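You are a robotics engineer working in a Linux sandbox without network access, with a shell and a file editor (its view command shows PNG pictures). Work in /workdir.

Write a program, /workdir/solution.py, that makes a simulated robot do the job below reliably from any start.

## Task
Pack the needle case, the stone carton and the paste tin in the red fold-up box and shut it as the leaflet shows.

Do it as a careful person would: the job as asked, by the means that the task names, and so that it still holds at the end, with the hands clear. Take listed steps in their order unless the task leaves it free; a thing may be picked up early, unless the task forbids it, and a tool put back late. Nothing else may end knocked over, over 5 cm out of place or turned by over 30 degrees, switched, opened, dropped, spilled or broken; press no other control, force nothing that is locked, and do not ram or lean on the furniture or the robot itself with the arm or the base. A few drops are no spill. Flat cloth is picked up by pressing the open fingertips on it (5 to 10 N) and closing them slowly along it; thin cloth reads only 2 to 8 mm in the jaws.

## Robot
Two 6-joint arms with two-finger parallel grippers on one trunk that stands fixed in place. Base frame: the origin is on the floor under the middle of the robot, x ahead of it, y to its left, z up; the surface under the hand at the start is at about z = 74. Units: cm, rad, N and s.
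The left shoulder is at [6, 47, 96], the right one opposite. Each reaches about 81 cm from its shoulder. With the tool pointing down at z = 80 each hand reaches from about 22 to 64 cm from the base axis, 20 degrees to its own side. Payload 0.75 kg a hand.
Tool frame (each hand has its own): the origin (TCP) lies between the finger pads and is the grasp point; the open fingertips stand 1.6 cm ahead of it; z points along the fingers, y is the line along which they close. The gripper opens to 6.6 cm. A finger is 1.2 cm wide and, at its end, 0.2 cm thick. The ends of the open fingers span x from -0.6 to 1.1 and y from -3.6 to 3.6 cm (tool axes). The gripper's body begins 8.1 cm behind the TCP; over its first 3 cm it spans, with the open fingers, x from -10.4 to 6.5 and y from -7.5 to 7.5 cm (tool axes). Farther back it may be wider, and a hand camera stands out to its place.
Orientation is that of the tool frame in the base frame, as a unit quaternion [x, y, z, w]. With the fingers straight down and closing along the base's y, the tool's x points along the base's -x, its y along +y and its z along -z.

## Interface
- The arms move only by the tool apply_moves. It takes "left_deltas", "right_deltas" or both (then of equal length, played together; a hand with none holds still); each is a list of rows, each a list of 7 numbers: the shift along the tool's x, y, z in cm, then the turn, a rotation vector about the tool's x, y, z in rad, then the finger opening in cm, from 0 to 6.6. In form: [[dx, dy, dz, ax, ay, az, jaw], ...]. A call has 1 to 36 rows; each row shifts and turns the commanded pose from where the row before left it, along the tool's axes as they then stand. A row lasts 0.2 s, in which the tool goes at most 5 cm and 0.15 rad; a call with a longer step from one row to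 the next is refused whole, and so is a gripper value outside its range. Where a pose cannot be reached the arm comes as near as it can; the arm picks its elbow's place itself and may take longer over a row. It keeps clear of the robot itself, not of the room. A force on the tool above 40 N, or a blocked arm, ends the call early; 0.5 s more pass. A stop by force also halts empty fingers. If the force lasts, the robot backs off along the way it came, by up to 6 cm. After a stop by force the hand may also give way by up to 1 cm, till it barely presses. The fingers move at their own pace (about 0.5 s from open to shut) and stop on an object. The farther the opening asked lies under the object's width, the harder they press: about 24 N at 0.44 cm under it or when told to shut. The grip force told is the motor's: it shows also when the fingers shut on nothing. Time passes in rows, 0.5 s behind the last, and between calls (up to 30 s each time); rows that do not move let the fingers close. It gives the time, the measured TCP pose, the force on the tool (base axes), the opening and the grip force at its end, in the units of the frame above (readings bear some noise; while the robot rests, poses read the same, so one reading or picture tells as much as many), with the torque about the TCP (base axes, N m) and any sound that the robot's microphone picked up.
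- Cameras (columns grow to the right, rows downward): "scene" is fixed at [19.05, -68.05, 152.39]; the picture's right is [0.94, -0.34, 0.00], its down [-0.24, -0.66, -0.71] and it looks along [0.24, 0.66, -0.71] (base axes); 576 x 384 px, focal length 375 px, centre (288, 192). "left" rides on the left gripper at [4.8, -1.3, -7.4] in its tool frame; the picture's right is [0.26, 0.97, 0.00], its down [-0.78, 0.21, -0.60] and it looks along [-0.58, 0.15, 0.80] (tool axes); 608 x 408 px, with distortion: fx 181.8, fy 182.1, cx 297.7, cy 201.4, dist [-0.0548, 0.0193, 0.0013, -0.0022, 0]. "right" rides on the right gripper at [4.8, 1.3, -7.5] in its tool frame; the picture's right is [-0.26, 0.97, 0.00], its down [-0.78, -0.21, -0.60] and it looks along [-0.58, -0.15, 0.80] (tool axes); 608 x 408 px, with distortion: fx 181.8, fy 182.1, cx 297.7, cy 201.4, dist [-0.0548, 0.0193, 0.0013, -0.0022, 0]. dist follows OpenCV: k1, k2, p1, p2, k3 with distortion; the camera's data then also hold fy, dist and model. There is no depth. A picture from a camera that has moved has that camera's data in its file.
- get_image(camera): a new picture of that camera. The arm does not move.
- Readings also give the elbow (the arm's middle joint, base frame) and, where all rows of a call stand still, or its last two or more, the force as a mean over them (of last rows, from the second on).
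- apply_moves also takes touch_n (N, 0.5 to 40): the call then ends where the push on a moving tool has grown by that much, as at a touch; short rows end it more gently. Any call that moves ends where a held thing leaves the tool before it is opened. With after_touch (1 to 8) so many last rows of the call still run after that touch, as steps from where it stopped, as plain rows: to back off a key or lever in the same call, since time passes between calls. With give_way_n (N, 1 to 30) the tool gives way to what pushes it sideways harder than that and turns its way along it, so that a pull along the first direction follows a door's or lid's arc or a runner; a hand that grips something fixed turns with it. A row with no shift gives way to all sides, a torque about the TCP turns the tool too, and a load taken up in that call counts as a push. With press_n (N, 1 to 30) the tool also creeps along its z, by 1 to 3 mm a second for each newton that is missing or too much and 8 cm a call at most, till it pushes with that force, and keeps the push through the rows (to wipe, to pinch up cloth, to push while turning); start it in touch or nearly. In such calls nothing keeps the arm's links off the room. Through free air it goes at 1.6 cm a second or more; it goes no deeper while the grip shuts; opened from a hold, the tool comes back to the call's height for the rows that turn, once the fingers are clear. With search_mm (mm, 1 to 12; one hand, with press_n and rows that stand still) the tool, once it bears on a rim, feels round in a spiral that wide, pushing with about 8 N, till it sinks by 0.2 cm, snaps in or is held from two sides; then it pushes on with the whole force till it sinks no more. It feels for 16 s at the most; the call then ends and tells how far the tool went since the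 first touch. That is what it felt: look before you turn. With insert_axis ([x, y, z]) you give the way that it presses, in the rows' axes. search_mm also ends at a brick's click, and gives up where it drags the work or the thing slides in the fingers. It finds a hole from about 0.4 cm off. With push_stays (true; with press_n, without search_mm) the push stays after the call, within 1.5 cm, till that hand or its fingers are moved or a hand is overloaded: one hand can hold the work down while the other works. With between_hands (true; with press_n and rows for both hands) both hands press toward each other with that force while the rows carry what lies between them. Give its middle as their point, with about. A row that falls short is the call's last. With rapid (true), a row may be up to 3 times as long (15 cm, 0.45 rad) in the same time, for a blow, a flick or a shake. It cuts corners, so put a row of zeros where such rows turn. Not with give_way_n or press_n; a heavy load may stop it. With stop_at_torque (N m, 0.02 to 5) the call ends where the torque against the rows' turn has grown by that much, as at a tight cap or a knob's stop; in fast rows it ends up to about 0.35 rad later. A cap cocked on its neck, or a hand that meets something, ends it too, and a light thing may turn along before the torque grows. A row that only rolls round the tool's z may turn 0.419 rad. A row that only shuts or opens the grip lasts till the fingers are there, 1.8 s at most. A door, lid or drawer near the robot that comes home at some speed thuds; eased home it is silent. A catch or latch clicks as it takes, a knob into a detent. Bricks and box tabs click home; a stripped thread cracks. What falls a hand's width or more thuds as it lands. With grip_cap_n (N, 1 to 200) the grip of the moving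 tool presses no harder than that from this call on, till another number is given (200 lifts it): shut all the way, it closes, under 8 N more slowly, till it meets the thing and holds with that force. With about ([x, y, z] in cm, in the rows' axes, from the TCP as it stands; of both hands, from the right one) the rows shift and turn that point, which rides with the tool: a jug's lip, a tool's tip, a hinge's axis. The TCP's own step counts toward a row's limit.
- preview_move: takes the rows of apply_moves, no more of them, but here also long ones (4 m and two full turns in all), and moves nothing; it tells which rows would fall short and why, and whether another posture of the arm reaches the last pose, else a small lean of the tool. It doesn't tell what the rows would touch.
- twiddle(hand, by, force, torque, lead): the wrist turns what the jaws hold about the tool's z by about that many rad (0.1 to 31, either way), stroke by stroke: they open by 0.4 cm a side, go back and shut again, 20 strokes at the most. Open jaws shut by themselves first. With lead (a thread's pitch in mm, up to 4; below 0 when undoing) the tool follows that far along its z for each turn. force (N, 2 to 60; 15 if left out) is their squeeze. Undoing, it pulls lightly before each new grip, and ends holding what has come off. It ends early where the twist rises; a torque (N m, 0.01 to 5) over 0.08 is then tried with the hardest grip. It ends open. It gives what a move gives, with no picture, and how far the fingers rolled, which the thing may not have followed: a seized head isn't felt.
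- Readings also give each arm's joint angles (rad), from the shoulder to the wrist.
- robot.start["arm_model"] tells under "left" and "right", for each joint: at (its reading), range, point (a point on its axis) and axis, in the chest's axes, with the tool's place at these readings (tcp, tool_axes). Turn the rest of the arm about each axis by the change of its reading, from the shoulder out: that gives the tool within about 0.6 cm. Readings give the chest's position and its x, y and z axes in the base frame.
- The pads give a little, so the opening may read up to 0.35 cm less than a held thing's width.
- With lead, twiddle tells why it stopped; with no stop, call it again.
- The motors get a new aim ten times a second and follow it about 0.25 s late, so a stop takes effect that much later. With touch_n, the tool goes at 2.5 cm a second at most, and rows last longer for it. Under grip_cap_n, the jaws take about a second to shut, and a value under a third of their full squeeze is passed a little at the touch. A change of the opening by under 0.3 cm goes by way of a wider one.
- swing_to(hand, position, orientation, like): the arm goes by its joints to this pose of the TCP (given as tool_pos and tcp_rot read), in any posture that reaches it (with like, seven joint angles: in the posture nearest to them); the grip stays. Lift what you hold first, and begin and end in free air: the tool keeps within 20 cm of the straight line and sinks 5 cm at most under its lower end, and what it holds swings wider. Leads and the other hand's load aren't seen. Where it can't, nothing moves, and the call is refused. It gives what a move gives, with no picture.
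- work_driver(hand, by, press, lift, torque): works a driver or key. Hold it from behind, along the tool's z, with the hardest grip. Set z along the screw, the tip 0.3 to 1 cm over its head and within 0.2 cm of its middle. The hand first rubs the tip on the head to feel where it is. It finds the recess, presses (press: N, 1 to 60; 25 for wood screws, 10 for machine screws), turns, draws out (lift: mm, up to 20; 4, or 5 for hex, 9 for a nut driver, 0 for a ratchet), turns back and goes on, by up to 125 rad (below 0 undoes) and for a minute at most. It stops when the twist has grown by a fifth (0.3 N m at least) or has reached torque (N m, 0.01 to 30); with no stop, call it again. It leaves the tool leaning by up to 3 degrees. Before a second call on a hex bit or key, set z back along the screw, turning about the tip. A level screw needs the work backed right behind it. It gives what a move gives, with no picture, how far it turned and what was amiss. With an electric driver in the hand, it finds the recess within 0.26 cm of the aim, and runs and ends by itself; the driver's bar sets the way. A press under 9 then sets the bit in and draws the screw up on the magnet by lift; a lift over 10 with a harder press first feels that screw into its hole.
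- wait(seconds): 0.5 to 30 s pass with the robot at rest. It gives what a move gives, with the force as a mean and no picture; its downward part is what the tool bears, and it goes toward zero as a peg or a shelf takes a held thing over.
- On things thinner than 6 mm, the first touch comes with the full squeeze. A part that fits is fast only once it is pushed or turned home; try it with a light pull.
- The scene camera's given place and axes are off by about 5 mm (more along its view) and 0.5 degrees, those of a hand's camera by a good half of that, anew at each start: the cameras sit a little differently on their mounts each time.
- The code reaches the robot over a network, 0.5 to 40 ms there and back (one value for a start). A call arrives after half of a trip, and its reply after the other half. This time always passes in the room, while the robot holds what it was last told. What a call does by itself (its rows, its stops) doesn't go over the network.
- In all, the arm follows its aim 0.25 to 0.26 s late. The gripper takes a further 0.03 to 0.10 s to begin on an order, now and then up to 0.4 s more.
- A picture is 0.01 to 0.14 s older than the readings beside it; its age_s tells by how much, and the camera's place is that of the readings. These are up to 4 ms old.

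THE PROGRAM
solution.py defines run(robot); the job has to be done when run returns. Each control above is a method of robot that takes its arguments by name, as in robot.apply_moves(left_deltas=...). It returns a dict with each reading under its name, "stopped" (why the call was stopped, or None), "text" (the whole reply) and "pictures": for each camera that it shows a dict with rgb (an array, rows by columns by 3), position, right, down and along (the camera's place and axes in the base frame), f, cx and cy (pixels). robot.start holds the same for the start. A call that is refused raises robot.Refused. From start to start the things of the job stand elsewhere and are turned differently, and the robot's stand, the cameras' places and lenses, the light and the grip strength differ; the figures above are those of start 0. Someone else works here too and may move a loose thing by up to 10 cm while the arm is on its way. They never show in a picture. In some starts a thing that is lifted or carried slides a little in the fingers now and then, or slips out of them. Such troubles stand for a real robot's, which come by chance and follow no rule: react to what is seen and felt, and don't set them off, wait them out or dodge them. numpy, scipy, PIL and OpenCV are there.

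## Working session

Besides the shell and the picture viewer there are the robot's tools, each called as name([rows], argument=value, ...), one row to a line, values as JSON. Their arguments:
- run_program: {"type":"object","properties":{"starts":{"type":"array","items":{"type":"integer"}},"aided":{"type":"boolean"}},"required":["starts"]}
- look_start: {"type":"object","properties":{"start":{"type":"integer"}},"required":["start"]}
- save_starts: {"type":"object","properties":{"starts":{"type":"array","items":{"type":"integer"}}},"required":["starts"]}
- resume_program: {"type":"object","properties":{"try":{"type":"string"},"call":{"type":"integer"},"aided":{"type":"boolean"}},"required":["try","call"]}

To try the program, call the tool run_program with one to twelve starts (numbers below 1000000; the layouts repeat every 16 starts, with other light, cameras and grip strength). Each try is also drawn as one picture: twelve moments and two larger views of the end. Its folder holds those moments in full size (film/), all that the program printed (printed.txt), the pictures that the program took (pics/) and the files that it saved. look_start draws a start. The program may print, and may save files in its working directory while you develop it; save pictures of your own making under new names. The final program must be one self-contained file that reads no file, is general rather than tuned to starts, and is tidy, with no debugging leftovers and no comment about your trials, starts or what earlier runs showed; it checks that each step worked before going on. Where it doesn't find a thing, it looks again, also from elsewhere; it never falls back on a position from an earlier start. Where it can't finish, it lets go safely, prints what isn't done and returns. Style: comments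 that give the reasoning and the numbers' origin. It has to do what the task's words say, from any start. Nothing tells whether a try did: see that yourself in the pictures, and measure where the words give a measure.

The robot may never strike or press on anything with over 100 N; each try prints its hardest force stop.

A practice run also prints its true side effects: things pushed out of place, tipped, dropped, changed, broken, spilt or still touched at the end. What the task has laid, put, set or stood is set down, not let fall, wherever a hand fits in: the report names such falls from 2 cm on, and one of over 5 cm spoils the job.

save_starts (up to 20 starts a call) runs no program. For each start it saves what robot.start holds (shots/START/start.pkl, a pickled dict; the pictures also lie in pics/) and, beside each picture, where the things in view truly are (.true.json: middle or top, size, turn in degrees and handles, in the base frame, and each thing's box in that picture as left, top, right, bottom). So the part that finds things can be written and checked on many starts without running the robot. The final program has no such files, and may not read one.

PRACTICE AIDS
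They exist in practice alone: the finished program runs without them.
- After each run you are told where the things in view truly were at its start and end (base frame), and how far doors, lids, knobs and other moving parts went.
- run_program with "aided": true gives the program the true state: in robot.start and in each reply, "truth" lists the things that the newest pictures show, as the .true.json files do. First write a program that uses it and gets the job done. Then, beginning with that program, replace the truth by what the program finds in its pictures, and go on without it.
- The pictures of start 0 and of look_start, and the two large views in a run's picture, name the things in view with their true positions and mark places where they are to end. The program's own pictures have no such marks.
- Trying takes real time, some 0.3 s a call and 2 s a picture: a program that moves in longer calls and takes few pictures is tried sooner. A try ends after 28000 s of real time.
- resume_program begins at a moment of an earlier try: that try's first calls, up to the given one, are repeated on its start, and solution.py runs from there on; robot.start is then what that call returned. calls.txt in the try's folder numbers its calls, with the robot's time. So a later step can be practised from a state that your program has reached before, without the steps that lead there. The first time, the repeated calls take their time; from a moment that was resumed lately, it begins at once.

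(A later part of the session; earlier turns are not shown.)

```bash
cd /workdir && cat src/3_box.py
```

```text
# ---------------------------------------------------------------------------------------------------- the box

# The blank in its own frame: x across, y from the front wall to the lid, z up from the table. The measures are
# those of this make of box, taken from close pictures of the flat blank.
CARD = 0.3
SIDE_X, WALL_Y, EAR_Y, WALL = 9.14, 8.66, 8.31, 4.8
TOP_Y, INNER_Y, LID_Y, FLAP_Y, WING_X = -13.45, -14.15, 13.47, 29.75, 8.68
SIDE = 4.83
HEIGHT = WALL + CARD
SIGN = {1: "+", -1: "-"}
FRONT_ROW, BACK_ROW = ("front", "top", "inner"), ("back", "lid", "flap")
ROW_ENDS = {FRONT_ROW: vec(0, -18.8, 0), BACK_ROW: vec(0, 33.6, 0)}


def blank_panels():
    """For each panel: the panel it hangs on, a point on its crease, the crease's axis and its flat outline."""
    def both_halves(*half):
        return [*half] + [(-x, y) for x, y in reversed(half)]

    panels = {
        "base": (None, (0, 0), (1, 0), both_halves((SIDE_X, -WALL_Y), (SIDE_X, WALL_Y))),
        "front": ("base", (0, -WALL_Y), (-1, 0), both_halves((9.15, TOP_Y), (9.15, -WALL_Y))),
        "top": ("front", (0, TOP_Y), (-1, 0), both_halves((9.0, INNER_Y), (9.0, TOP_Y))),
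        "inner": ("top", (0, INNER_Y), (-1, 0),
                  both_halves((3.3, -18.8), (3.5, -19.1), (6.7, -19.1), (6.9, -18.8), (8.6, -18.8), (8.8, INNER_Y))),
        "back": ("base", (0, WALL_Y), (1, 0), both_halves((9.1, WALL_Y), (9.1, LID_Y))),
        "lid": ("back", (0, LID_Y), (1, 0), both_halves((WING_X, LID_Y), (WING_X, FLAP_Y))),
        "flap": ("lid", (0, FLAP_Y), (1, 0), both_halves((8.2, FLAP_Y), (7.05, 33.6))),
    }
    for s, sign in SIGN.items():
        def half(*points):
            return [(s * x, y) for x, y in points][::s]

        side = "side" + sign
        panels[side] = ("base", (s * SIDE_X, 0), (0, -s),
                        half((SIDE_X, -EAR_Y), (13.97, -EAR_Y), (13.97, EAR_Y), (SIDE_X, EAR_Y)))
        panels["front ear" + sign] = (side, (0, -EAR_Y), (-1, 0), half(
            (9.45, -14.2), (12.8, -14.2), (13.8, -12.3), (13.8, -EAR_Y), (9.45, -EAR_Y)))
        panels["back ear" + sign] = (side, (0, EAR_Y), (1, 0), half(
            (9.45, EAR_Y), (13.8, EAR_Y), (13.8, 11.9), (12.7, 13.8), (9.45, 13.8)))
        panels["wing" + sign] = ("lid", (s * WING_X, 0), (0, -s), half(
            (WING_X, 14.0), (9.9, 14.6), (11.2, 16.0), (12.75, 18.5), (12.75, 27.5), (WING_X, 28.9)))
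    return {name: (parent, vec(*point, CARD / 2), vec(*axis, 0), np.array(outline, float))
            for name, (parent, point, axis, outline) in panels.items()}


PANELS = blank_panels()
CREASES = list(PANELS)[1:]
OUTLINES = [outline for *_, outline in PANELS.values()]
SLOTS = [np.array([(a, -7.76), (b, -7.76), (b, -8.12), (a, -8.12)]) for a, b in ((3.3, 6.9), (-6.9, -3.3))]
GRID, CORNER = 0.02, vec(-15, -20)


def blank_raster():
    """The blank as a fine raster of panel numbers, for quick ray tests."""
    labels = np.full((int(55 / GRID), int(30 / GRID)), 255, np.uint8)
    for number, outline in [*enumerate(OUTLINES)] + [(255, slot) for slot in SLOTS]:
        cv2.fillPoly(labels, [np.round((outline - CORNER) / GRID).astype(np.int32)], number)
    return labels


def blank_rim(step=0.5):
    """Points along the outlines of both faces: panel number, place, direction and outward normal."""
    rows = []
    for number, outline in [*enumerate(OUTLINES)] + [(0, slot) for slot in SLOTS]:
        for a, b in zip(outline, np.roll(outline, -1, 0)):
            n, t = int(np.ceil(np.linalg.norm(b - a) / step)), unit(b - a)
            rows += [[number, *(a + (k + 0.5) / n * (b - a)), z, *t, 0, t[1], -t[0], 0]
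                     for k in range(n) for z in (0, CARD)]
    rows = np.array(rows)
    return rows[:, 0].astype(int), rows[:, 1:4], rows[:, 4:7], rows[:, 7:10]


RASTER = blank_raster()
RIM_PANEL, RIM_POINT, RIM_ALONG, RIM_OUT = blank_rim()


def flat_outlines(place):
    return [outline @ about(UP, place[2])[:2, :2].T + place[:2] for outline in OUTLINES]


def panel_poses(angles):
    """Where each panel's flat coordinates lie in the box's frame."""
    poses = {"base": np.eye(4)}
    for name in CREASES:
        parent, point, axis, _ = PANELS[name]
        R = turn(axis * np.radians(angles.get(name, 0.0)))
        poses[name] = poses[parent] @ pose(R, point - R @ point)
    return poses


def panel_frames(box_pose, angles):
    return box_pose @ np.array(list(panel_poses(angles).values()))


def placed(frames, panel, points):
    return np.einsum("nij,nj->ni", frames[panel, :3, :3], points) + frames[panel, :3, 3]


def cast(frames, rays):
    """First panel on each ray and its depth; `frames` are the panels' poses in the camera's frame."""
    first, depth = np.full(len(rays), -1), np.full(len(rays), np.inf)
    for number, T in enumerate(frames):
        eye, d = -T[:3, 3] @ T[:3, :3], rays @ T[:3, :3]
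        for z in (0.0, CARD / 2, CARD):
            t = (z - eye[2]) / np.where(np.abs(d[:, 2]) < 1e-9, 1e-9, d[:, 2])
            cell = (eye[:2] + t[:, None] * d[:, :2] - CORNER) / GRID + 0.5
            cell = np.clip(cell, 0, vec(*RASTER.shape[::-1]) - 1).astype(int)
            hit = (RASTER[cell[:, 1], cell[:, 0]] == number) & (t > 0) & (t < depth)
            first[hit], depth[hit] = number, t[hit]
    return first, depth


def visible_rim(picture, frames):
    """Rim points that make an edge: numbers, pixels, outward normals, whether no card is behind, weights."""
    P = placed(frames, RIM_PANEL, RIM_POINT)
    uv = picture.pixels(P)
    keep = np.flatnonzero((P[:, 2] > 1.5) & picture.inside(uv))
    P, uv, panel = P[keep], uv[keep], RIM_PANEL[keep]
    along = picture.pixels(placed(frames, panel, RIM_POINT[keep] + 0.05 * RIM_ALONG[keep])) - uv
    length = np.linalg.norm(along, axis=1) + 1e-9
    normal = np.column_stack([along[:, 1], -along[:, 0]]) / length[:, None]
    # Outward is away from the middle of the card's thickness, a little way in from the rim.
    core = RIM_POINT[keep] * [1, 1, 0] + [0, 0, CARD / 2] - CARD / 2 * RIM_OUT[keep]
    core = picture.pixels(placed(frames, panel, core)) - uv
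    normal *= -np.sign(np.sum(core * normal, axis=1))[:, None]
    _, own = cast(frames, picture.rays(uv - 0.3 * normal))
    beyond, depth = cast(frames, picture.rays(uv + 1.2 * normal))
    seen = np.abs(own - P[:, 2]) < 0.25 + 0.03 * P[:, 2]
    alone = beyond < 0
    # Card shows against card only where the two face different ways, and so differ in shade.
    facing = np.abs(np.sum(frames[panel, :3, 2] * frames[beyond, :3, 2], axis=1))
    good = seen & (alone | (beyond != panel) & (facing < 0.9) & (depth > P[:, 2] + 0.8))
    # Far stretches of the rim crowd into few pixels and count for less.
    return keep[good], uv[good], normal[good], alone[good], np.minimum(1, 2.5 * length[good])


def find_edges(picture, uv, normal, alone, reach):
    """How many pixels along each normal the picture's edge lies, and how clear it is (0 to 1)."""
    steps = np.arange(-reach - 3, reach + 4, dtype=float)
    line = uv[:, None] + steps[None, :, None] * normal[:, None]
    red, light, green, shade = (sample(i, line) for i in (picture.red, picture.light, picture.green, picture.shade))
    # Against the table green rises by 0.2 or more within two pixels; between panels the shade steps by about 12 %.
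    rise = green[:, 3:-1] - green[:, 1:-3]
    free = np.maximum(rise, 0) * red[:, :-4] * np.maximum(light[:, 4:], light[:, 3:-1]) / 0.2
    step = np.abs(shade[:, 3:-1] - shade[:, 1:-3]) * red[:, :-4] * red[:, 2:-2] * red[:, 4:] / 0.12
    strength = np.where(alone[:, None], free, step)
    peaks = (strength[:, 1:-1] >= strength[:, :-2]) & (strength[:, 1:-1] >= strength[:, 2:])
    clear, offsets = np.minimum(strength[:, 1:-1], 1) * peaks, steps[3:-3]
    rows, best = np.arange(len(uv)), np.argmax(clear * (1 - 0.5 * (offsets / (reach + 1)) ** 2), axis=1)
    a, b, c = (np.where(alone[:, None], rise, step)[rows, best + k] for k in range(3))
    fine = np.clip(0.5 * (a - c) / np.minimum(a - 2 * b + c, -1e-6), -0.7, 0.7)     # top of a parabola
    return offsets[best] + fine, clear[rows, best] * (clear[rows, best] > 0.3)


def fit_edges(pictures, frames_for, start, spread, reaches=(24, 16, 10, 6, 4, 3, 2), prior=None):
    """Fit the numbers x so that the rim, as frames_for(x) puts it before each camera, lies on the pictures' edges.

    Each number is expected within `spread` of `prior`. Gives x, its covariance and the count of matched points.
    """
    x = np.array(start, float)
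    prior = x.copy() if prior is None else prior
    trust = np.diag(np.asarray(spread, float) ** -2)
    for reach in reaches:
        now, moved = frames_for(x), [frames_for(x + 1e-3 * e) for e in np.eye(len(x))]
        J, miss, weight = [np.zeros((0, len(x)))], [np.zeros(0)], [np.zeros(0)]
        for k, picture in enumerate(pictures):
            index, uv, normal, alone, share = visible_rim(picture, now[k])
            if len(index):
                offset, clear = find_edges(picture, uv, normal, alone, reach)
                shifts = [picture.pixels(placed(m[k], RIM_PANEL[index], RIM_POINT[index])) - uv for m in moved]
                J.append(np.einsum("pni,ni->np", np.array(shifts), normal) / 1e-3)
                miss.append(offset)
                weight.append(clear * share * np.where(alone, 1.0, 0.4))
        J, miss, weight = np.vstack(J), np.concatenate(miss), np.concatenate(weight)
        scale, change = max(0.7, reach / 3.5), np.zeros(len(x))
        for _ in range(5):
            # Outliers fade out. Neighbouring points err alike, so each counts as if it were 2.5 times less sure.
            w = weight / (1 + ((miss - J @ change) / scale) ** 2) ** 1.5 / (2.5 * scale) ** 2
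            H = J.T @ (w[:, None] * J) + trust
            change = np.linalg.solve(H, J.T @ (w * miss) + trust @ (prior - x))
        x += change
    return x, np.linalg.inv(H), float(np.sum(weight * np.exp(-0.5 * (miss - J @ change) ** 2)))


def support(picture, frames):
    """Rim that lies on an edge of the picture counts for the model, rim in plain view that does not against it."""
    _, uv, normal, alone, share = visible_rim(picture, frames)
    if not len(uv):
        return 0.0
    offset, clear = find_edges(picture, uv, normal, alone, 4)
    in_view = sample(picture.red + picture.light, uv[None])[0]
    return (share * np.where(alone, 1.0, 0.6)) @ (clear * np.exp(-0.5 * (offset / 1.7) ** 2) - 0.3 * in_view)


def votes(picture, frames):
    """How much of the free rim has card within and table beyond it, and how much has them the wrong way round."""
    _, uv, normal, alone, share = visible_rim(picture, frames)
    if not alone.any():
        return np.zeros(2)
    # Two pixels within, since the card's cut edge is as light as the table, and one beyond.
    across = uv[alone, None] + vec(-6, -3, 3)[None, :, None] * normal[alone, None]
    red, light, green = (sample(image, across) for image in (picture.red, picture.light, picture.green))
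    card = (cast(frames, picture.rays(across.reshape(-1, 2)))[0] >= 0).reshape(-1, 3)
    bare = np.min((light * card * (green > 0.55))[:, :2], axis=1)      # gloss on the robot stays under 0.55
    pro, contra = red[:, :2].max(axis=1) * light[:, 2], np.maximum(bare, red[:, 2] * ~card[:, 2])
    return share[alone] @ np.column_stack([pro, contra])


def find_flat_blank(pictures):
    """Place (x, y, yaw) of the flat blank, wherever it lies, and the share of it that shows red."""
    red, light = sum(p.from_above(p.red) for p in pictures), sum(p.from_above(p.light) for p in pictures)
    half = 76       # cells; the blank's farthest corner is 69 from its origin
    evidence = np.pad((red - light) / np.maximum(1, red + light), half).astype(np.float32)
    found = []
    for yaw in range(0, 360, 4):
        place = vec(*MAP[half, half, :2], yaw)
        shape, wider = (footprint(flat_outlines(place), m)[:2 * half + 1, :2 * half + 1] for m in (0, 2))
        # Red counts for a place within the outline, and against it in a band round the outline.
        score = cv2.matchTemplate(evidence, (2.0 * shape - wider).astype(np.float32), cv2.TM_CCORR)
        i, j = np.unravel_index(np.argmax(score), score.shape)
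        seen = np.maximum(evidence[i:i + 2 * half + 1, j:j + 2 * half + 1], 0)[shape].mean()
        found.append((score[i, j], vec(*MAP[i, j, :2], yaw), seen))
    return max(found, key=lambda entry: entry[0])[1:]


class Box:
    """What is known of the box: its place (x, y, yaw) and the angle of each crease."""

    def __init__(self, place):
        self.place, self.angles = np.array(place, float), dict.fromkeys(CREASES, 0.0)

    @property
    def frame(self):
        return lying(*self.place)

    def at(self, x, y, z=0.0):
        return carry(self.frame, (x, y, z))

    def way(self, x, y):
        return self.frame[:3, :3] @ vec(x, y, 0)

    def panel(self, name, angles):
        """Pose of a panel's flat coordinates in the base frame if the creases stood at `angles`."""
        return self.frame @ panel_poses(angles)[name]

    def end_height(self, row):
        """How far the free end of a row of panels now is above the table."""
        return carry(panel_poses(self.angles)[row[-1]], ROW_ENDS[row])[2]

    def crease(self, name, along=0.0, inward=False):
        """Frame on the table under a crease: x out across the flat panel (or inward), y along the crease, z up."""
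        _, point, axis, _ = PANELS[name]
        out = np.cross(UP, axis) * (-1 if inward else 1)
        return self.frame @ pose(np.column_stack([out, np.cross(UP, out), UP]), point * [1, 1, 0] + along * abs(axis))

    def fit(self, pictures, guesses, scanned):
        """Fit the model to the pictures and tell whether they agree.

        The fit starts from each guess at some creases; then each `scanned` crease is tried at all its angles.
        """
        loose = {name: 3 for name, angle in self.angles.items() if abs(angle) > 3}
        loose.update({name: 10 for guess in (*guesses, scanned) for name in guess})
        names, n = list(loose), 3 + len(loose)

        def frames_for(x):
            frames = panel_frames(lying(*x[:3]), {**self.angles, **dict(zip(names, x[3:n]))})
            return [inverse(nudged(p.place, own)) @ frames for p, own in zip(pictures, x[n:].reshape(-1, 6))]

        def score(x):
            return sum(support(p, frames) for p, frames in zip(pictures, frames_for(x)))

        # Each calibrated camera may still be off by half a millimetre and 0.3 degrees.
        spread = np.r_[1, 1, 3, list(loose.values()), ([0.05] * 3 + [0.3] * 3) * len(pictures)]
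        starts = [np.r_[self.place, [guess.get(name, self.angles[name]) for name in names], [0] * 6 * len(pictures)]
                  for guess in guesses or [{}]]
        x = max((fit_edges(pictures, frames_for, start, spread)[0] for start in starts), key=score)
        for name in scanned:
            k = 3 + names.index(name)
            start = max((np.r_[x[:k], a, x[k + 1:]] for a in range(-60 * ("ear" in name), 111, 5)), key=score)
            other = fit_edges(pictures, frames_for, start, spread, (6, 4, 3, 2))[0]
            if score(other) > score(x) + 1.5:
                x = other
        pro, contra = sum(votes(p, frames) for p, frames in zip(pictures, frames_for(x)))
        dev.fitted(self, pictures, frames_for(x), x[:3], dict(zip(names, x[3:n])), pro, contra, (guesses, scanned))  # dev
        # A right fit has up to 0.3 as many votes against it as for it, one that is 3 cm off over 0.5.
        if pro < 15 or contra > 0.5 * pro:
            return False
        self.place = x[:3]
        self.angles.update(zip(names, x[3:n]))
        return True

    def search(self, pictures):
        """Move the model, by up to 12 cm and 30 degrees, to where most of its card shows red."""
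        points = placed(panel_frames(np.eye(4), self.angles), RIM_PANEL, RIM_POINT - 0.8 * RIM_OUT)[::7]
        shifts = np.array([(x, y, 0) for x in range(-12, 13) for y in range(-12, 13)], float)
        found = []
        for swing in range(-30, 31, 5):
            P = carry(lying(*self.place + vec(0, 0, swing)), points) + shifts[:, None]
            score = sum(sample(p.red - p.light, p.project(P)).sum(axis=1) for p in pictures)
            found.append((score.max(), shifts[np.argmax(score)] + vec(0, 0, swing)))
        self.place = self.place + max(found, key=lambda entry: entry[0])[1]
```

```bash
cd /workdir && cat src/4_arms.py src/5_calibration.py
```

```text
# ---------------------------------------------------------------------------------------------------- the arms

OPEN = 6.6
TIP = vec(0.38, 0.0, 1.6)       # middle of the fingertips' end, in the tool frame
TIP_HALF = 0.52                 # half the width of that end
# The gripper as balls (x, y, z, radius) in the tool frame: its bar, the bracket behind, the camera and the wrist.
BODY = np.array([(0, y, -9.8, 2.4) for y in (-5.2, -2.6, 0, 2.6, 5.2)]
                + [(-7.8, 0, -11.0, 3.4), (4.8, 0, -8.3, 2.4), (0, 0, -14, 3.5), (0, 0, -20, 4)])
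PLATFORM_X, PLATFORM_Z = 17.8, 83.5     # front edge of the plate that the arms stand on
LEAFLET_LEAN = 28


def with_tip(R, point, finger=0, jaw=0.0):
    """Tool pose with the end of one finger's pad (+1 or -1; 0 for the middle between them) at `point`."""
    return pose(R, point - R @ (TIP + vec(0, finger * jaw / 2, 0)))


class Kinematics:
    """Closed-form model of an arm; lengths and ranges are those of robot.start["arm_model"]."""
    UPPER, CRANK, FORE, HAND = 30.59, 0.1959, 30.0, 19.98
    LOW = vec(-3.054, -1.815, 0.035, -3.054, -1.832, -3.054)
    HIGH = vec(3.054, 1.2217, 3.106, 3.054, 2.199, 3.054)

    def __init__(self, side):
        self.sense = -side      # the left arm's roll joints count the other way round
        self.shoulder = vec(6.0, 47.0 * side, 96.0)

    def links(self, q):
        """The tool's pose, each joint's axis and a point on it."""
        s = self.sense
        R1 = turn(UP * s * q[0])
        elbow = self.shoulder + self.UPPER * (R1 @ turn(LEFT * (q[1] + self.CRANK)))[:, 2]
        R3 = R1 @ turn(LEFT * (q[1] + q[2]))
        wrist = elbow + self.FORE * R3[:, 2]
        R4 = R3 @ turn(UP * s * q[3])
        R6 = R4 @ turn(LEFT * q[4]) @ turn(UP * s * q[5])
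        axes = np.array([s * UP, R1[:, 1], R1[:, 1], s * R3[:, 2], R4[:, 1], s * R6[:, 2]])
        points = np.array([self.shoulder, self.shoulder, elbow, wrist, wrist, wrist])
        return pose(R6, wrist + self.HAND * R6[:, 2]), axes, points

    def forward(self, q):
        return self.links(q)[0]

    def solve(self, T):
        """Joint angles for the tool pose T, with the elbow up; None if the arm is too short."""
        w = T[:3, 3] - self.HAND * T[:3, 2] - self.shoulder
        if np.linalg.norm(w) >= self.UPPER + self.FORE:
            return None
        bend = np.arccos((w @ w - self.UPPER ** 2 - self.FORE ** 2) / (2 * self.UPPER * self.FORE))
        lean = (np.arctan2(np.hypot(w[0], w[1]), w[2])
                - np.arctan2(self.FORE * np.sin(bend), self.UPPER + self.FORE * np.cos(bend)))
        s, heading = self.sense, np.arctan2(w[1], w[0])
        M = (turn(UP * heading) @ turn(LEFT * (lean + bend))).T @ T[:3, :3]
        return vec(s * heading, lean - self.CRANK, bend + self.CRANK, s * np.arctan2(M[1, 2], M[0, 2]),
                   np.arccos(np.clip(M[2, 2], -1, 1)), s * np.arctan2(M[2, 1], -M[2, 0]))


class Arm:
    """One arm. `goal` and `actual` are true tool poses; `aim` is the pose that the motors are told.

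    The joints are springs with friction. So the aim leads the goal by what the friction takes, and a force is
    made by letting it lead by the joint torques over the stiffness. Both were measured on this type of arm.
    """
    STIFFNESS = vec(250, 250, 300, 70, 80, 20)      # N m per rad

    def __init__(self, name, side, readings):
        self.name, self.side, self.kin = name, side, Kinematics(side)
        # True joint angles are the readings plus `offsets`. The camera's nominal mount is that of the data sheet.
        self.offsets = np.zeros(6)
        axes = [[0.26 * side, 0.966, 0], [-0.776, 0.208 * side, -0.595], [-0.575, 0.154 * side, 0.804]]
        u, _, vt = np.linalg.svd(np.transpose(axes))
        self.mount = pose(u @ vt, (4.83, -1.29 * side, -7.44))
        self.jaw = OPEN
        self.leaflet_x = np.inf
        self.passed = []
        self.read(readings)
        self.start_from_readings()

    def read(self, readings):
        self.joints = np.delete(readings[self.name + "_joint angles"], 2)      # the third reading is no joint
        self.width = readings[self.name + "_grip_width"]

    def start_from_readings(self):
        self.goal, self.heading, self.push = self.actual, np.zeros(6), NO_PUSH
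        self.lead = self.friction(self.joints)
        self.aim = self.kin.forward(self.joints + self.lead)
        self.aim_known = False

    @property
    def actual(self):
        return self.kin.forward(self.joints + self.offsets)

    def motor_joints(self, T):
        q = self.kin.solve(T)
        if q is None:
            raise Stuck(f"the {self.name} hand does not reach {np.round(T[:3, 3], 1)}")
        return q - self.offsets

    def reaches(self, *poses, margin=0.1):
        """Whether all joints stay `margin` rad from their ends, and from a straight elbow or wrist, at the poses."""
        for T in poses:
            if self.kin.solve(T) is None:
                return False
            q = self.motor_joints(T)
            if min(*(q - self.kin.LOW), *(self.kin.HIGH - q), q[2] - self.kin.CRANK - 0.12, q[4] - 0.03) < margin:
                return False
        return True

    def has_room(self, T):
        """Whether the gripper clears the leaflet and the platform, the latter by the motors' reckoning too."""
        (x, y, z), r = carry(T, BODY[:, :3]).T, BODY[:, 3]
        before_leaflet = (self.leaflet_x - x) * cos(LEAFLET_LEAN) + (z - TABLE_Z) * sin(LEAFLET_LEAN)
        if np.any((before_leaflet < r + 0.3) & (abs(y) < 24 + r)) or self.kin.solve(T) is None:
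            return False
        x = np.minimum(x, carry(self.kin.forward(self.motor_joints(T)), BODY[:, :3])[:, 0])
        return not np.any((x - r < PLATFORM_X + 1.1) & (z - r < PLATFORM_Z))

    def hull(self, T):
        """Centres and radii of balls that cover the gripper, the fingers and the forearm."""
        fingers = [(0, s * (self.jaw / 2 + y), z, r)
                   for s in (1, -1) for y, z, r in ((0.4, 0.9, 0.7), (1.0, -1.5, 1.5), (1.5, -4.5, 2.2))]
        balls = np.vstack([BODY, fingers])
        elbow, wrist = self.kin.links(self.motor_joints(T) + self.offsets)[2][2:4]
        return np.vstack([carry(T, balls[:, :3]), between([wrist, elbow], 5)]), np.r_[balls[:, 3], [3.4] * 5]

    def parked(self):
        """High at the arm's own end of the table, out of the way and looking toward the middle."""
        return pose(tool_axes(-UP, vec(0.6 * self.side, 1, 0)), (34, 38 * self.side, 100))

    def path(self, A, B, shares):
        """Poses on the way from A to B that is straight in joint space but never lower than the lower end."""
        a, b, floor = self.motor_joints(A), self.motor_joints(B), min(A[2, 3], B[2, 3])
        poses = [self.kin.forward(a + (b - a) * share + self.offsets) for share in shares]
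        lifted = [raised(T, max(0, floor - T[2, 3])) for T in poses]
        return [high if self.kin.solve(high) is not None else T for T, high in zip(poses, lifted)]

    def friction(self, q):
        """By how much each joint's aim has to lead for it to go on as it is heading. Sag grows with the reach."""
        r = np.linalg.norm((self.kin.links(q)[2][3] - self.kin.shoulder)[:2])
        rising = vec(0.22, 0.0, 0.15, 0.3, 0.5, 0.35)
        falling = vec(-0.3, -0.4 - 0.047 * r, -0.4 - 0.012 * r, -0.25, -0.2, -0.4)
        return np.radians((rising + falling) / 2 + self.heading * (rising - falling) / 2)

    def rows(self, points):
        """Rows for apply_moves that take the tool through [(pose, opening, push), ...]."""
        rows, joints = [], [self.motor_joints(T) for T in [self.goal] + [point[0] for point in points]]
        self.passed = []
        for (T, jaw, push), before, q in zip(points, joints, joints[1:]):
            tool, axes, anchors = self.kin.links(q)
            give = np.cross(axes, tool[:3, 3] - anchors) / 100 / self.STIFFNESS[:, None]      # rad per N
            # A joint's heading (-1 to 1) swings over within 0.1 degree of travel.
            for travel in (q - before, give @ (push - self.push)):
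                self.heading = np.clip(self.heading + travel / np.radians(0.1), -1, 1)
            self.lead = self.lead + np.clip(self.friction(q) + give @ push - self.lead, -0.03, 0.03)
            aim = self.kin.forward(np.clip(q + self.lead, self.kin.LOW + 0.003, self.kin.HIGH - 0.003))
            # A row may be 5 cm and 0.15 rad long.
            distance, angle = gap(self.aim, aim)
            step = difference(self.aim, aim) * min(1.0, 4.9 / (distance + 1e-9), 0.148 / (angle + 1e-9))
            rows.append([float(v) for v in (*step[:3], *np.radians(step[3:]), np.clip(jaw, 0, OPEN))])
            self.aim, self.goal, self.jaw, self.push = nudged(self.aim, step), T, jaw, push
            self.passed.append((self.aim, self.goal, self.jaw, self.push, self.lead, self.heading))
        return rows

    def end_at(self, row):
        """Take it that the last rows were played only up to this one, counted from 1."""
        self.aim, self.goal, self.jaw, self.push, self.lead, self.heading = self.passed[:row][-1]
        self.aim_known = False


class Robot:
    def __init__(self, link):
        self.link = link
        self.arms = Arm("left", 1, link.start), Arm("right", -1, link.start)
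        self.scene_place = None
        self.clicked = False

    def other(self, arm):
        return self.arms[arm is self.arms[0]]

    def note(self, reply):
        for arm in self.arms:
            arm.read(reply)
        self.clicked |= bool(re.search(r"heard:.*click", reply["text"]))
        return reply

    def picture(self, arm=None):
        """A new picture from the arm's camera, or from the fixed one."""
        name, place = (arm.name, arm.actual @ arm.mount) if arm else ("scene", self.scene_place)
        return Picture(self.link.get_image(camera=name)["pictures"][name], place)

    def wait(self, seconds):
        self.note(self.link.wait(seconds=seconds))

    def swing(self, arm, T):
        """Go to T by an absolute command, after which the motors' aim is known exactly."""
        q = arm.motor_joints(T)
        aim = arm.kin.forward(q)
        self.note(self.link.swing_to(hand=arm.name, position=aim[:3, 3].tolist(), like=np.insert(q, 2, 0).tolist(),
                                     orientation=Rotation.from_matrix(aim[:3, :3]).as_quat().tolist()))
        arm.aim, arm.goal, arm.lead, arm.heading, arm.push = aim, T, np.zeros(6), np.zeros(6), NO_PUSH
        arm.aim_known = True

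    def follow(self, paths, speed=8.0, go_on=True):
        """Play {arm: [pose or (pose, opening) or (pose, opening, push), ...]} at `speed` cm/s.

        Tells whether the paths were played to their ends. Card that slides in the jaws is reported as a thing
        that left the tool; with `go_on` the paths are taken up again after that.
        """
        fine, last = {arm: [] for arm in paths}, {arm: (arm.goal, arm.jaw, arm.push) for arm in paths}
        for points in zip(*paths.values()):
            points = [p if isinstance(p, tuple) else (p,) for p in points]
            points = {arm: p + last[arm][len(p):] for arm, p in zip(paths, points)}
            n = 1
            for arm in paths:
                (A, _, f), (B, _, g) = last[arm], points[arm]
                distance, angle = gap(A, B)
                n = max(n, distance / (0.2 * speed), angle / min(0.11, 0.02 * speed), np.linalg.norm(g - f) / 4)
            n = int(np.ceil(n - 1e-6))
            for arm in paths:
                (A, _, f), (B, jaw, g) = last[arm], points[arm]
                fine[arm] += [(blend(A, B, s), jaw, f + s * (g - f)) for s in np.arange(1, n + 1) / n]
            last = points
        for arm in paths:
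            for T, _, _ in fine[arm]:
                arm.motor_joints(T)     # a pose out of reach is found before anything moves
        done, count, mishaps = 0, len(next(iter(fine.values()))), 0
        while done < count:
            rows = {arm.name + "_deltas": arm.rows(fine[arm][done:done + 36]) for arm in paths}
            reply = self.note(self.link.apply_moves(**rows))
            short = re.search(r"out of reach.*?row (\d+)", reply["text"])
            if reply["stopped"]:
                # A stop resets the commands of both arms, so a hand that holds the box down has to press anew.
                pressing = {a: [(a.goal, a.jaw, a.push)] for a in self.arms if a not in paths and a.push.any()}
                for arm in self.arms:
                    arm.start_from_readings()
                if pressing:
                    self.follow(pressing)
                row = re.search(r"row (\d+).*left the tool", reply["stopped"])
                if not (go_on and row):
                    return False
                done = min(done + int(row.group(1)), count - 1)
            elif short:
                # A row that falls short ends the call, a little way off its aim.
                for arm in paths:
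                    arm.end_at(int(short.group(1)))
                done += int(short.group(1))
            else:
                done += 36
                continue
            mishaps += 1
            if mishaps > 3:
                return False
        return True

    def move(self, arm, *points, **how):
        return self.follow({arm: points}, **how)

    def clearance(self, A, B):
        """The least distance between the arms on their way from A to B, each of them {arm: pose}."""
        ways = ([arm.hull(T) for T in arm.path(A[arm], B[arm], np.linspace(0, 1, 16))] for arm in self.arms)
        return min(np.min(np.linalg.norm(P[:, None] - Q, axis=2) - r[:, None] - s) for (P, r), (Q, s) in zip(*ways))

    def travel(self, goals):
        """Go through free air to {arm: pose}. Where the arms would meet, they first draw back toward their ends."""
        now = {arm: arm.goal for arm in self.arms}
        then = {**now, **goals}
        free = [arm for arm in self.arms if arm in goals or arm.goal[2, 3] > TABLE_Z + 8 and not arm.push.any()]
        # They keep 1.5 cm apart, except on leaving or taking up places that are closer than that.
        wanted = [min(1.5, self.clearance(now, now) - 0.3), 1.5,
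                  min(1.5, self.clearance(then, then) - 0.3) if len(free) == len(goals) else 1.5]
        plans = [(self.clearance(now, then) - 1.5, [now, then])]
        for share in (0.1, 0.22, 0.45, 0.9):
            def drawn_back(poses):
                return {arm: arm.path(T, arm.parked(), [share])[0] if arm in free else T for arm, T in poses.items()}

            if plans[-1][0] < 0:
                stops = [now, drawn_back(now), drawn_back(then), {**drawn_back(now), **goals}]
                plans.append((min(self.clearance(A, B) - w for A, B, w in zip(stops, stops[1:], wanted)), stops))
        stops = max(plans, key=lambda plan: plan[0])[1]
        dev.say("   travel", np.round([c for c, _ in plans], 1), np.round(wanted, 1)) if min(plans[-1][0], min(wanted)) < 0 else None  # dev
        paths, even = {arm: [] for arm in (free if len(stops) > 2 else goals)}, np.linspace(0, 1, 30)
        for A, B in zip(stops, stops[1:]):
            # Rows are spaced so that the faster hand goes 3.2 cm or 0.1 rad in each.
            cost = np.max([[np.max(np.divide(gap(S, T), (3.2, 0.1))) for S, T in zip(poses, poses[1:])]
                           for poses in (arm.path(A[arm], B[arm], even) for arm in paths)], axis=0)
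            total = np.r_[0, np.cumsum(cost + 1e-6)]
            shares = np.interp(np.linspace(0, total[-1], int(total[-1]) + 2)[1:], total, even)
            for arm in paths:
                paths[arm] += arm.path(A[arm], B[arm], shares)
        if not self.follow(paths, speed=18):
            raise Stuck("a hand met something on its way")
        for arm in goals:
            if not arm.aim_known and arm.goal[2, 3] > TABLE_Z + 7:
                with suppress(self.link.Refused):
                    self.swing(arm, arm.goal)

    def lift(self, arms, height):
        """Take the push off and rise; gently at first, so that the card is not flicked."""
        self.follow({arm: [(arm.goal, arm.jaw, NO_PUSH)] + [raised(arm.goal, h) for h in (0.7, 1.5, height)]
                     for arm in arms})

    def lower_to(self, arm, T, start):
        """From `start` cm above T, lower the hand till the readings show it at T's height: moves end up to 0.5 off."""
        for _ in range(5):
            miss = arm.actual[2, 3] - T[2, 3]
            if miss < 0.05 or start < -1:
                break
            start -= max(0.8 * miss, 0.08)
            self.move(arm, raised(T, start), speed=2)
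# ---------------------------------------------------------------------------------------------------- calibration

def viewpoints(arm, middle):
    """Poses that show `middle` from places well apart in all three wrist joints, drawn in where the reach needs it.

    The last ones lie low at the ends of the space that the arm will work in, which tells on shoulder and elbow.
    """
    out = unit((middle - arm.kin.shoulder) * [1, 1, 0])
    across = np.cross(UP, out)
    for swerve, roll, height, tilt in ((0, 0, 24, 15), (28, -55, 20, 20), (-25, 10, 17, 32),
                                       (-20, 75, 22, 10), (10, -110, 15, 30), (5, 30, 13, 10)):
        along = -UP + out * tan(tilt) + across * arm.side * tan(swerve)
        R = tool_axes(along, across) @ about(UP, roll * arm.side)
        gaze = R @ vec(-0.12, 0, 1)
        T = pose(R, middle + gaze * height / gaze[2])
        for _ in range(40):
            # The robot's own platform ends at x = 18, and the gripper is 9 cm wide on either side.
            if arm.reaches(T, margin=0.2) and T[0, 3] > 27:
                yield T
                break
            T = pose(R, T[:3, 3] + (AHEAD if T[0, 3] <= 27 else -out))
    for x, y, tilt in ((31, -3, 22), (47, 2, 16), (35, 20, 30)):
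        yield pose(tool_axes(-LEFT * arm.side * tan(tilt) - UP, AHEAD * arm.side), (x, y * arm.side, TABLE_Z + 9))


def camera_over_blank(picture, guess, unsure):
    """The camera's pose in the flat blank's frame and its covariance."""
    def frames_for(x):
        return [panel_frames(inverse(nudged(guess, x)), {})]

    # Uncalibrated, a hand camera looks up to 6 degrees past where it is thought to.
    starts, spread = [np.zeros(6)], [2, 2, 2, 6, 6, 6]
    if unsure:
        starts += [vec(0, 0, 0, a, b, c) for a in (-6, 0, 6) for b in (-6, 0, 6) for c in (-5, 5)]
    fits = [fit_edges([picture], frames_for, x, spread, (24, 16, 10, 6, 3), starts[0]) for x in starts]
    x = max(fits, key=lambda fit: fit[2])[0]
    x, covariance, matched = fit_edges([picture], frames_for, x, spread, (4, 3, 2), starts[0])
    dev.say("   camera", round(matched), x)  # dev
    return nudged(guess, x), covariance


def finger_corners(arm):
    """Per open finger, in the tool frame: a point up its front edge, the tip's two corners, one up its back edge."""
    return [np.array([(1.1, y * (1.22 if y * arm.side < 0 else 1.21), 0.3), (0.89, y, 1.6),
                      (-0.14, y, 1.6), (-0.84, y * 1.075, 0.3)]) for y in (-OPEN / 2, OPEN / 2)]


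def see_fingertips(arm, pictures):
    """Pixels of the four tip corners. The fingers are what stays dark in all pictures of the hand's camera."""
    bright = np.percentile([np.exp(p.shade) for p in pictures], 75, axis=0).astype(np.float32)
    shifts = np.array([(a, b) for a in range(-22, 23) for b in range(-22, 23)], float)
    steps = np.arange(-5, 5.01, 0.25)

    def along_edges(corners):
        for a, b in zip(corners, corners[1:]):
            normal = unit(vec(b[1] - a[1], a[0] - b[0]))
            normal *= np.sign(((a + b) / 2 - corners.mean(axis=0)) @ normal)
            yield a + np.linspace(0.18, 0.85, 12)[:, None] * (b - a), normal

    found = []
    for finger in finger_corners(arm):
        # Shift the nominal outline to where it is darkest within, then fit a line to each edge and cross them.
        corners = pictures[0].pixels(carry(inverse(arm.mount), finger))
        score = sum(np.minimum(np.log(sample(bright, P + shifts[:, None] + 2.5 * n)
                                      / sample(bright, P + shifts[:, None] - 2.5 * n)), 0.8).sum(axis=1)
                    for P, n in along_edges(corners))
        corners = corners + shifts[np.argmax(score)]
        for _ in range(3):
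            lines = []
            for P, n in along_edges(corners):
                profile = sample(bright, P[:, None] + steps[None, :, None] * n)
                rise = profile[:, 6:] - profile[:, :-6]
                rise = np.maximum(rise - 0.5 * rise.max(axis=1, keepdims=True), 0)
                edge = P + ((rise @ steps[3:-3]) / (rise.sum(axis=1) + 1e-9))[:, None] * n
                dx, dy, x, y = cv2.fitLine(edge.astype(np.float32), cv2.DIST_HUBER, 0, 0.01, 0.01).ravel()
                lines.append(vec(dy, -dx, dx * y - dy * x))
            for k in (0, 1):
                crossing = np.cross(lines[k], lines[k + 1])
                corners[[3 * k, 1 + k]] += crossing[:2] / crossing[2] - corners[1 + k]
        found.append(corners[1:3])
    return np.vstack(found)


def solve_calibration(sightings, tips, blank):
    """The blank's place, six joint offsets and six of the camera's mount per arm, and the rms miss in sigmas.

    `sightings` is {arm: [(joints, camera's pose in the blank's frame, covariance), ...]}.
    """
    def misses(x):
        box, out = lying(*x[:3]), [(x[:3] - blank) / [1, 1, 0.7]]
        for arm, own in zip(sightings, x[3:].reshape(-1, 12)):
            mount = nudged(arm.mount, own[6:])
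            # The wrist's readings are off by some degrees; a camera sits some millimetres off its place.
            out.append(own / [1.5, 1.5, 1.5, 5, 3, 5, 0.25, 0.25, 0.25, 0.4, 0.4, 0.4])
            for joints, camera, covariance in sightings[arm]:
                d = difference(camera, inverse(box) @ arm.kin.forward(joints + np.radians(own[:6])) @ mount)
                slack = np.diag([0.06] * 3 + [0.2] * 3) ** 2        # play in the joints
                out.append(np.linalg.solve(np.linalg.cholesky(covariance + slack), d))
            if arm in tips:
                picture, pixels = tips[arm]
                corners = np.vstack([finger[1:3] for finger in finger_corners(arm)])
                out.append((picture.pixels(carry(inverse(mount), corners)) - pixels).ravel() / 0.7)
        return np.concatenate(out)

    fit = least_squares(misses, np.r_[blank, np.zeros(12 * len(sightings))], loss="soft_l1", f_scale=2.0)
    return fit.x[:3], fit.x[3:].reshape(-1, 12), np.sqrt(np.mean(fit.fun ** 2))


def locate_blank(robot):
    """The flat blank's place and the fixed camera's picture; the hand cameras help where that shows too little."""
    scene = robot.picture()
    blank, seen = find_flat_blank([scene])
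    if seen < 0.6:
        blank, seen = find_flat_blank([scene] + [robot.picture(arm) for arm in robot.arms])
    if seen < 0.3:
        raise Stuck("no camera shows the flat box")
    dev.say("   blank", blank, seen)  # dev
    view = inverse(scene.place)
    return fit_edges([scene], lambda x: [panel_frames(view @ lying(*x), {})], blank, [2, 2, 4], (8, 5, 3))[0], scene


def calibrate(robot):
    """Find the errors of both arms and all cameras, with the flat blank as the target. Gives the box."""
    for arm in robot.arms:
        robot.swing(arm, arm.parked())
    blank, scene = locate_blank(robot)
    for _ in range(3):
        sightings, tips = {}, {}
        for arm in robot.arms:
            pictures, sightings[arm], own, seen_at = [], [], np.zeros(12), blank
            for T in viewpoints(arm, carry(lying(*blank), (0, 3, 0))):
                robot.travel({arm: T})
                pictures.append(robot.picture(arm))
                guess = arm.kin.forward(arm.joints + np.radians(own[:6])) @ nudged(arm.mount, own[6:])
                seen = camera_over_blank(pictures[-1], inverse(lying(*seen_at)) @ guess, len(pictures) < 3)
                sightings[arm].append((arm.joints, *seen))
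                seen_at, (own,), _ = solve_calibration({arm: sightings[arm]}, {}, blank)
            tips[arm] = pictures[0], see_fingertips(arm, pictures)
            robot.travel({arm: arm.parked()})
        place, found, miss = solve_calibration(sightings, tips, blank)
        dev.say("   calibration", place, found, miss)  # dev
        # It counts only if the blank has not been moved meanwhile.
        before, (blank, scene) = blank, locate_blank(robot)
        if np.linalg.norm(blank[:2] - before[:2]) < 0.5 and abs(wrapped(blank[2] - before[2])) < 1.5 and miss < 1.5:
            break
    else:
        raise Stuck("the pictures of the flat box do not agree with each other")
    for arm, own in zip(robot.arms, found):
        motor = arm.motor_joints(arm.goal)
        arm.offsets, arm.mount = np.radians(own[:6]), nudged(arm.mount, own[6:])
        arm.goal = arm.kin.forward(motor + arm.offsets)
    guess = inverse(lying(*place)) @ scene.place
    error = fit_edges([scene], lambda x: [panel_frames(inverse(nudged(guess, x)), {})], np.zeros(6),
                      [0.7, 0.7, 1.2, 0.6, 0.6, 0.6], (8, 5, 3, 2))[0]
    robot.scene_place = nudged(scene.place, error)
    return Box(place)
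```

```bash
cd /workdir && cat src/6_items.py
```

```text
# ---------------------------------------------------------------------------------------------------- the things

def tint(picture, colour):
    """How far each pixel is from the table's colour toward that colour: 0 on the table, 1 on solid print."""
    table = np.median(picture.rgb[picture.light > 0.99], axis=0).astype(np.float32)
    r, g, b = cv2.split(np.log(picture.rgb / table + 0.06))
    # Each test is a ratio of two channels, scaled by what the print gives. The last terms shut out the dark robot.
    if colour == "blue":
        return np.minimum((b - r) / 0.75, (b - g) / 0.4) * (b > -1.1)
    if colour == "green":
        return np.minimum((g - r) / 0.55, (g - b) / 0.2) * (g > -1.3)
    return np.minimum((g - b) / 0.65, (r - b) / 0.8) * (r > -1.0) * (r - g < 0.5)


class Item:
    """A thing to pack. Its own frame has x along its length and the origin under its middle."""
    DIRECTIONS = np.array([(cos(a), sin(a)) for a in range(0, 360, 10)])

    def __init__(self, name, size, colour, slot):
        self.name, self.colour, self.slot = name, colour, vec(*slot)
        self.size = self.flat_size = size
        self.round = size[0] == size[1]
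        self.place = None

    def outline(self, size):
        if self.round:
            return self.DIRECTIONS * size[0] / 2
        return np.array([(1, 1), (-1, 1), (-1, -1), (1, -1)]) * size[:2] / 2

    def outline_at(self, place):
        return self.outline(self.size) @ about(UP, place[2])[:2, :2].T + place[:2]

    def pixels(self, picture, floor):
        """The patch of its colour that lies on the table within the arms' reach, or None."""
        strength = tint(picture, self.colour)
        # The rim round the white label is thin and blurs to a faint tint. So faint pixels make up the patches,
        # and the one with the most solid colour is taken.
        faint = (strength > 0.22).astype(np.uint8)
        pixels = np.argwhere(faint)[:, ::-1]
        x, y, _ = picture.on_level(pixels, TABLE_Z + floor + 1).T
        pixels = pixels[(x > 15) & (x < 78) & (abs(y) < 68)]
        rows, columns = pixels[:, 1], pixels[:, 0]
        patch = cv2.connectedComponents(cv2.dilate(faint, np.ones((3, 3), np.uint8)))[1][rows, columns]
        solid = np.bincount(patch, strength[rows, columns] > 0.55, minlength=1)
        return pixels[patch == solid.argmax()] if solid.max() >= 8 else None

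    def measure(self, picture, floor=0.0):
        """Its place, its size as it lies and the misfit in cm, if it is `floor` above the table; None if unseen.

        Outline and patch are compared by how far they extend in each direction, so the label does not matter.
        """
        pixels = self.pixels(picture, floor)
        if pixels is None:
            return None
        extent = pixels @ self.DIRECTIONS.T
        whole = picture.inside(pixels[extent.argmax(axis=0)])      # directions that the frame does not cut
        extent = extent.max(axis=0)
        middle = picture.on_level(pixels, TABLE_Z + floor + 1).mean(axis=0)
        scale = carry(inverse(picture.place), middle)[2] / picture.focal[0]

        def misses(x, size):
            corners = np.vstack([np.insert(self.outline(size), 2, floor + z, axis=1) for z in (0, size[2])])
            beyond = (picture.project(carry(lying(*x), corners)) @ self.DIRECTIONS.T).max(axis=0) - extent
            return scale * np.where(whole, beyond, np.minimum(beyond, 0))

        # A box that was dropped may have come to lie on its narrow side, but that is the less likely reading.
        length, width, height = self.flat_size
        fits = []
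        for size, doubt in [(self.flat_size, 0)] + [((length, height, width), 0.08)] * (not self.round):
            for yaw in (0,) if self.round else (0, 60, 120):
                fit = least_squares(misses, vec(*middle[:2], yaw), args=(size,), x_scale=(1, 1, 10),
                                    loss="soft_l1", f_scale=0.15)
                fits.append((fit.x, size, np.sqrt(np.mean(fit.fun ** 2)) + doubt + 0.3 * np.mean(~whole)))
        return min(fits, key=lambda fit: fit[2])

    def see(self, pictures):
        """Take its place from the picture that it fits best; gives the misfit, infinite if none shows it."""
        fits = [fit for fit in map(self.measure, pictures) if fit]
        if not fits:
            return np.inf
        self.place, self.size, misfit = min(fits, key=lambda fit: fit[2])
        dev.item(self, misfit)  # dev
        return misfit

    def apart(self, a, b):
        """How far its ends move from the place a to the place b."""
        swing = 0 if self.round else abs(wrapped(a[2] - b[2], 180))
        return np.linalg.norm(a[:2] - b[:2]) + self.size[0] / 2 * sin(swing)

    @property
    def opening(self):
        return min(OPEN, self.size[1] + 1.8)

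    def grasp(self, tilt, lean=0):
        """Tool pose in its frame: jaws across it, the fingertips' lowest corner 0.5 cm above the table."""
        R = about(AHEAD, lean) @ tool_axes(vec(sin(tilt), 0, -cos(tilt)), LEFT)
        return with_tip(R, UP * (0.5 + TIP_HALF * abs(sin(tilt)) + self.opening / 2 * abs(sin(lean))))


def find_item(robot, item, pictures=()):
    """Find it in the given pictures, else look again from one pair of places after another."""
    best = (item.see(pictures), item.place, item.size)
    for x, y in ((34, 38), (46, 44), (28, 48), (46, 22), (28, 22)):
        if best[0] < 0.8:
            break
        robot.travel({arm: pose(arm.parked()[:3, :3], (x, y * arm.side, 100)) for arm in robot.arms})
        misfit = item.see([robot.picture(camera) for camera in (*robot.arms, None)])
        best = min(best, (misfit, item.place, item.size), key=lambda entry: entry[0])
    if best[0] == np.inf:
        raise Stuck(f"no camera shows the {item.name}")
    _, item.place, item.size = best


OVER_THINGS, OVER_WALLS = 2.6, 6.0      # heights at which a thing is carried: the others are 2 high, the walls 5.1


def carrying_way(item, box, start, end, grasp):
    """Tool poses that carry it from one place to another, low except near the box's walls."""
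    steps = int(max(np.linalg.norm(end[:2] - start[:2]) / 1.5, abs(end[2] - start[2]) / 10)) + 1
    places = [start] + between([start, end], steps)
    corners = [np.abs((item.outline_at(p) - box.at(0, 10)[:2]) @ box.frame[:2, :2]) for p in places]
    near = [box.angles["side+"] > 30 and (c.min(axis=0) < (14, 24)).all() for c in corners]
    high = max(OVER_WALLS, box.end_height(BACK_ROW) + 1.4)
    return [raised(lying(*p) @ grasp, high if any(near[max(k - 1, 0):k + 2]) else OVER_THINGS)
            for k, p in enumerate(places)]


def plan_grasp(robot, box, item, others, target):
    """The most upright grasp with which one arm gets it to `target`: arm, start, end, tilt and lean; or None."""
    choices = []
    for arm in robot.arms:
        for swing in range(0, 360, 30 if item.round else 180):
            start = item.place + vec(0, 0, swing)
            fingers = carry(lying(*start), [(0, s * (item.opening / 2 + 0.5), 0) for s in (1, -1)])[:, :2]
            room = min(-cv2.pointPolygonTest(other.outline_at(other.place).astype(np.float32), tuple(finger), True)
                       for other in others for finger in fingers)
            cost = (20 * max(0, 1.5 - room) + 2 * gap(arm.goal, lying(*start) @ item.grasp(0))[1]
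                    + np.linalg.norm(start[:2] - arm.kin.shoulder[:2]))
            for half_turns in (0, 1, -1):
                roll = wrapped(target[2] - start[2], 180) + 180 * half_turns
                # Tilted by more than 12 degrees the wrong way, the bracket behind the gripper would meet the walls.
                choices += [(cost + 0.02 * abs(roll) + 0.5 * abs(tilt) + 1.5 * abs(lean),
                             arm, start, vec(*target[:2], start[2] + roll), tilt, lean)
                            for tilt in (0, 10, -10, 19, 28) for lean in (0, 7, -7, 14, -14)]
    for _, arm, start, end, tilt, lean in sorted(choices, key=lambda choice: choice[0]):
        T = lying(*start) @ item.grasp(tilt, lean)
        if (arm.reaches(T, raised(T, 10), lying(*end) @ item.grasp(tilt, lean)) and arm.has_room(T)
                and arm.reaches(*carrying_way(item, box, start, end, item.grasp(tilt, lean)))):
            return arm, start, end, tilt, lean
    return None


def rise(robot, arm, height):
    if arm.goal[2, 3] < TABLE_Z + height:
        robot.move(arm, raised(arm.goal, TABLE_Z + height - arm.goal[2, 3]), speed=12)


def move_item(robot, box, item, others, target):
    """Pick it up, set it down at `target` (x, y, yaw) and see where it has come to lie."""
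    # It may be moved while the hand is on its way, so the hand goes down only once it is seen to have stayed.
    height, arm = 10, None
    for _ in range(8):
        if arm and height == 10:
            rise(robot, arm, 12)
        plan = plan_grasp(robot, box, item, others, target)
        if not plan:
            raise Stuck(f"no hand reaches the {item.name}")
        arm, start, end, tilt, lean = plan
        arm.jaw, goals = OPEN, {arm: raised(lying(*start) @ item.grasp(tilt, lean), height)}
        robot.travel({**goals, robot.other(arm): robot.other(arm).parked()})
        misfit = item.see([robot.picture(arm)])
        if misfit == np.inf:
            rise(robot, arm, 12)
            find_item(robot, item)
        shift = item.apart(item.place, start) + misfit
        if height < 10 and shift < 1.2:
            break
        height = 3.5 if shift < 3 else 10
    else:
        raise Stuck(f"the {item.name} does not show clearly enough to be grasped")
    start = vec(*item.place[:2], start[2] + (0 if item.round else wrapped(item.place[2] - start[2], 180)))
    T = lying(*start) @ item.grasp(tilt, lean)
    robot.move(arm, (raised(T, 2), item.opening), T, (T, 0.0), T, T, speed=6)

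    def check_hold():
        # The pads give by up to 0.35 cm.
        if not -0.7 < arm.width - item.size[1] < 0.5:
            raise Stuck(f"the {item.name} is not in the jaws")

    check_hold()
    # Between the pads it rights itself to the hand's lean, so the lean is taken out on the way.
    grasp = raised(item.grasp(tilt), arm.actual[2, 3] - (lying(*start) @ item.grasp(tilt))[2, 3])
    way, upright = (carrying_way(item, box, start, end, g) for g in (item.grasp(tilt, lean), grasp))
    way = [blend(A, B, k / (len(way) - 1)) for k, (A, B) in enumerate(zip(way, upright))]
    robot.move(arm, raised(T, 0.8), *way, speed=10, go_on=False)
    check_hold()
    # It may have slid in the fingers.
    height = way[-1][2, 3] - (lying(*end) @ grasp)[2, 3]
    sag = arm.actual[2, 3] - way[-1][2, 3]
    held = item.measure(robot.picture(arm), height + sag)
    dev.say("   held", held, end, sag)  # dev
    if held and held[2] < 0.4 and item.apart(held[0], end) < 3:
        yaw = end[2] + (0 if item.round else wrapped(held[0][2] - end[2], 180))
        grasp = inverse(raised(lying(*held[0][:2], yaw), height + sag)) @ arm.actual
    T = raised(lying(*end) @ grasp, CARD * (height > OVER_THINGS + 1))
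    robot.move(arm, raised(T, height - CARD), raised(T, 0.2), speed=6, go_on=False)
    robot.lower_to(arm, T, 0.2)
    T = arm.goal
    robot.move(arm, (T, min(OPEN, item.size[1] + 0.9)), T, T, raised(T, 3), raised(T, 6), (raised(T, 9), OPEN))
    if item.see([robot.picture(arm)]) > 1:
        find_item(robot, item)
```

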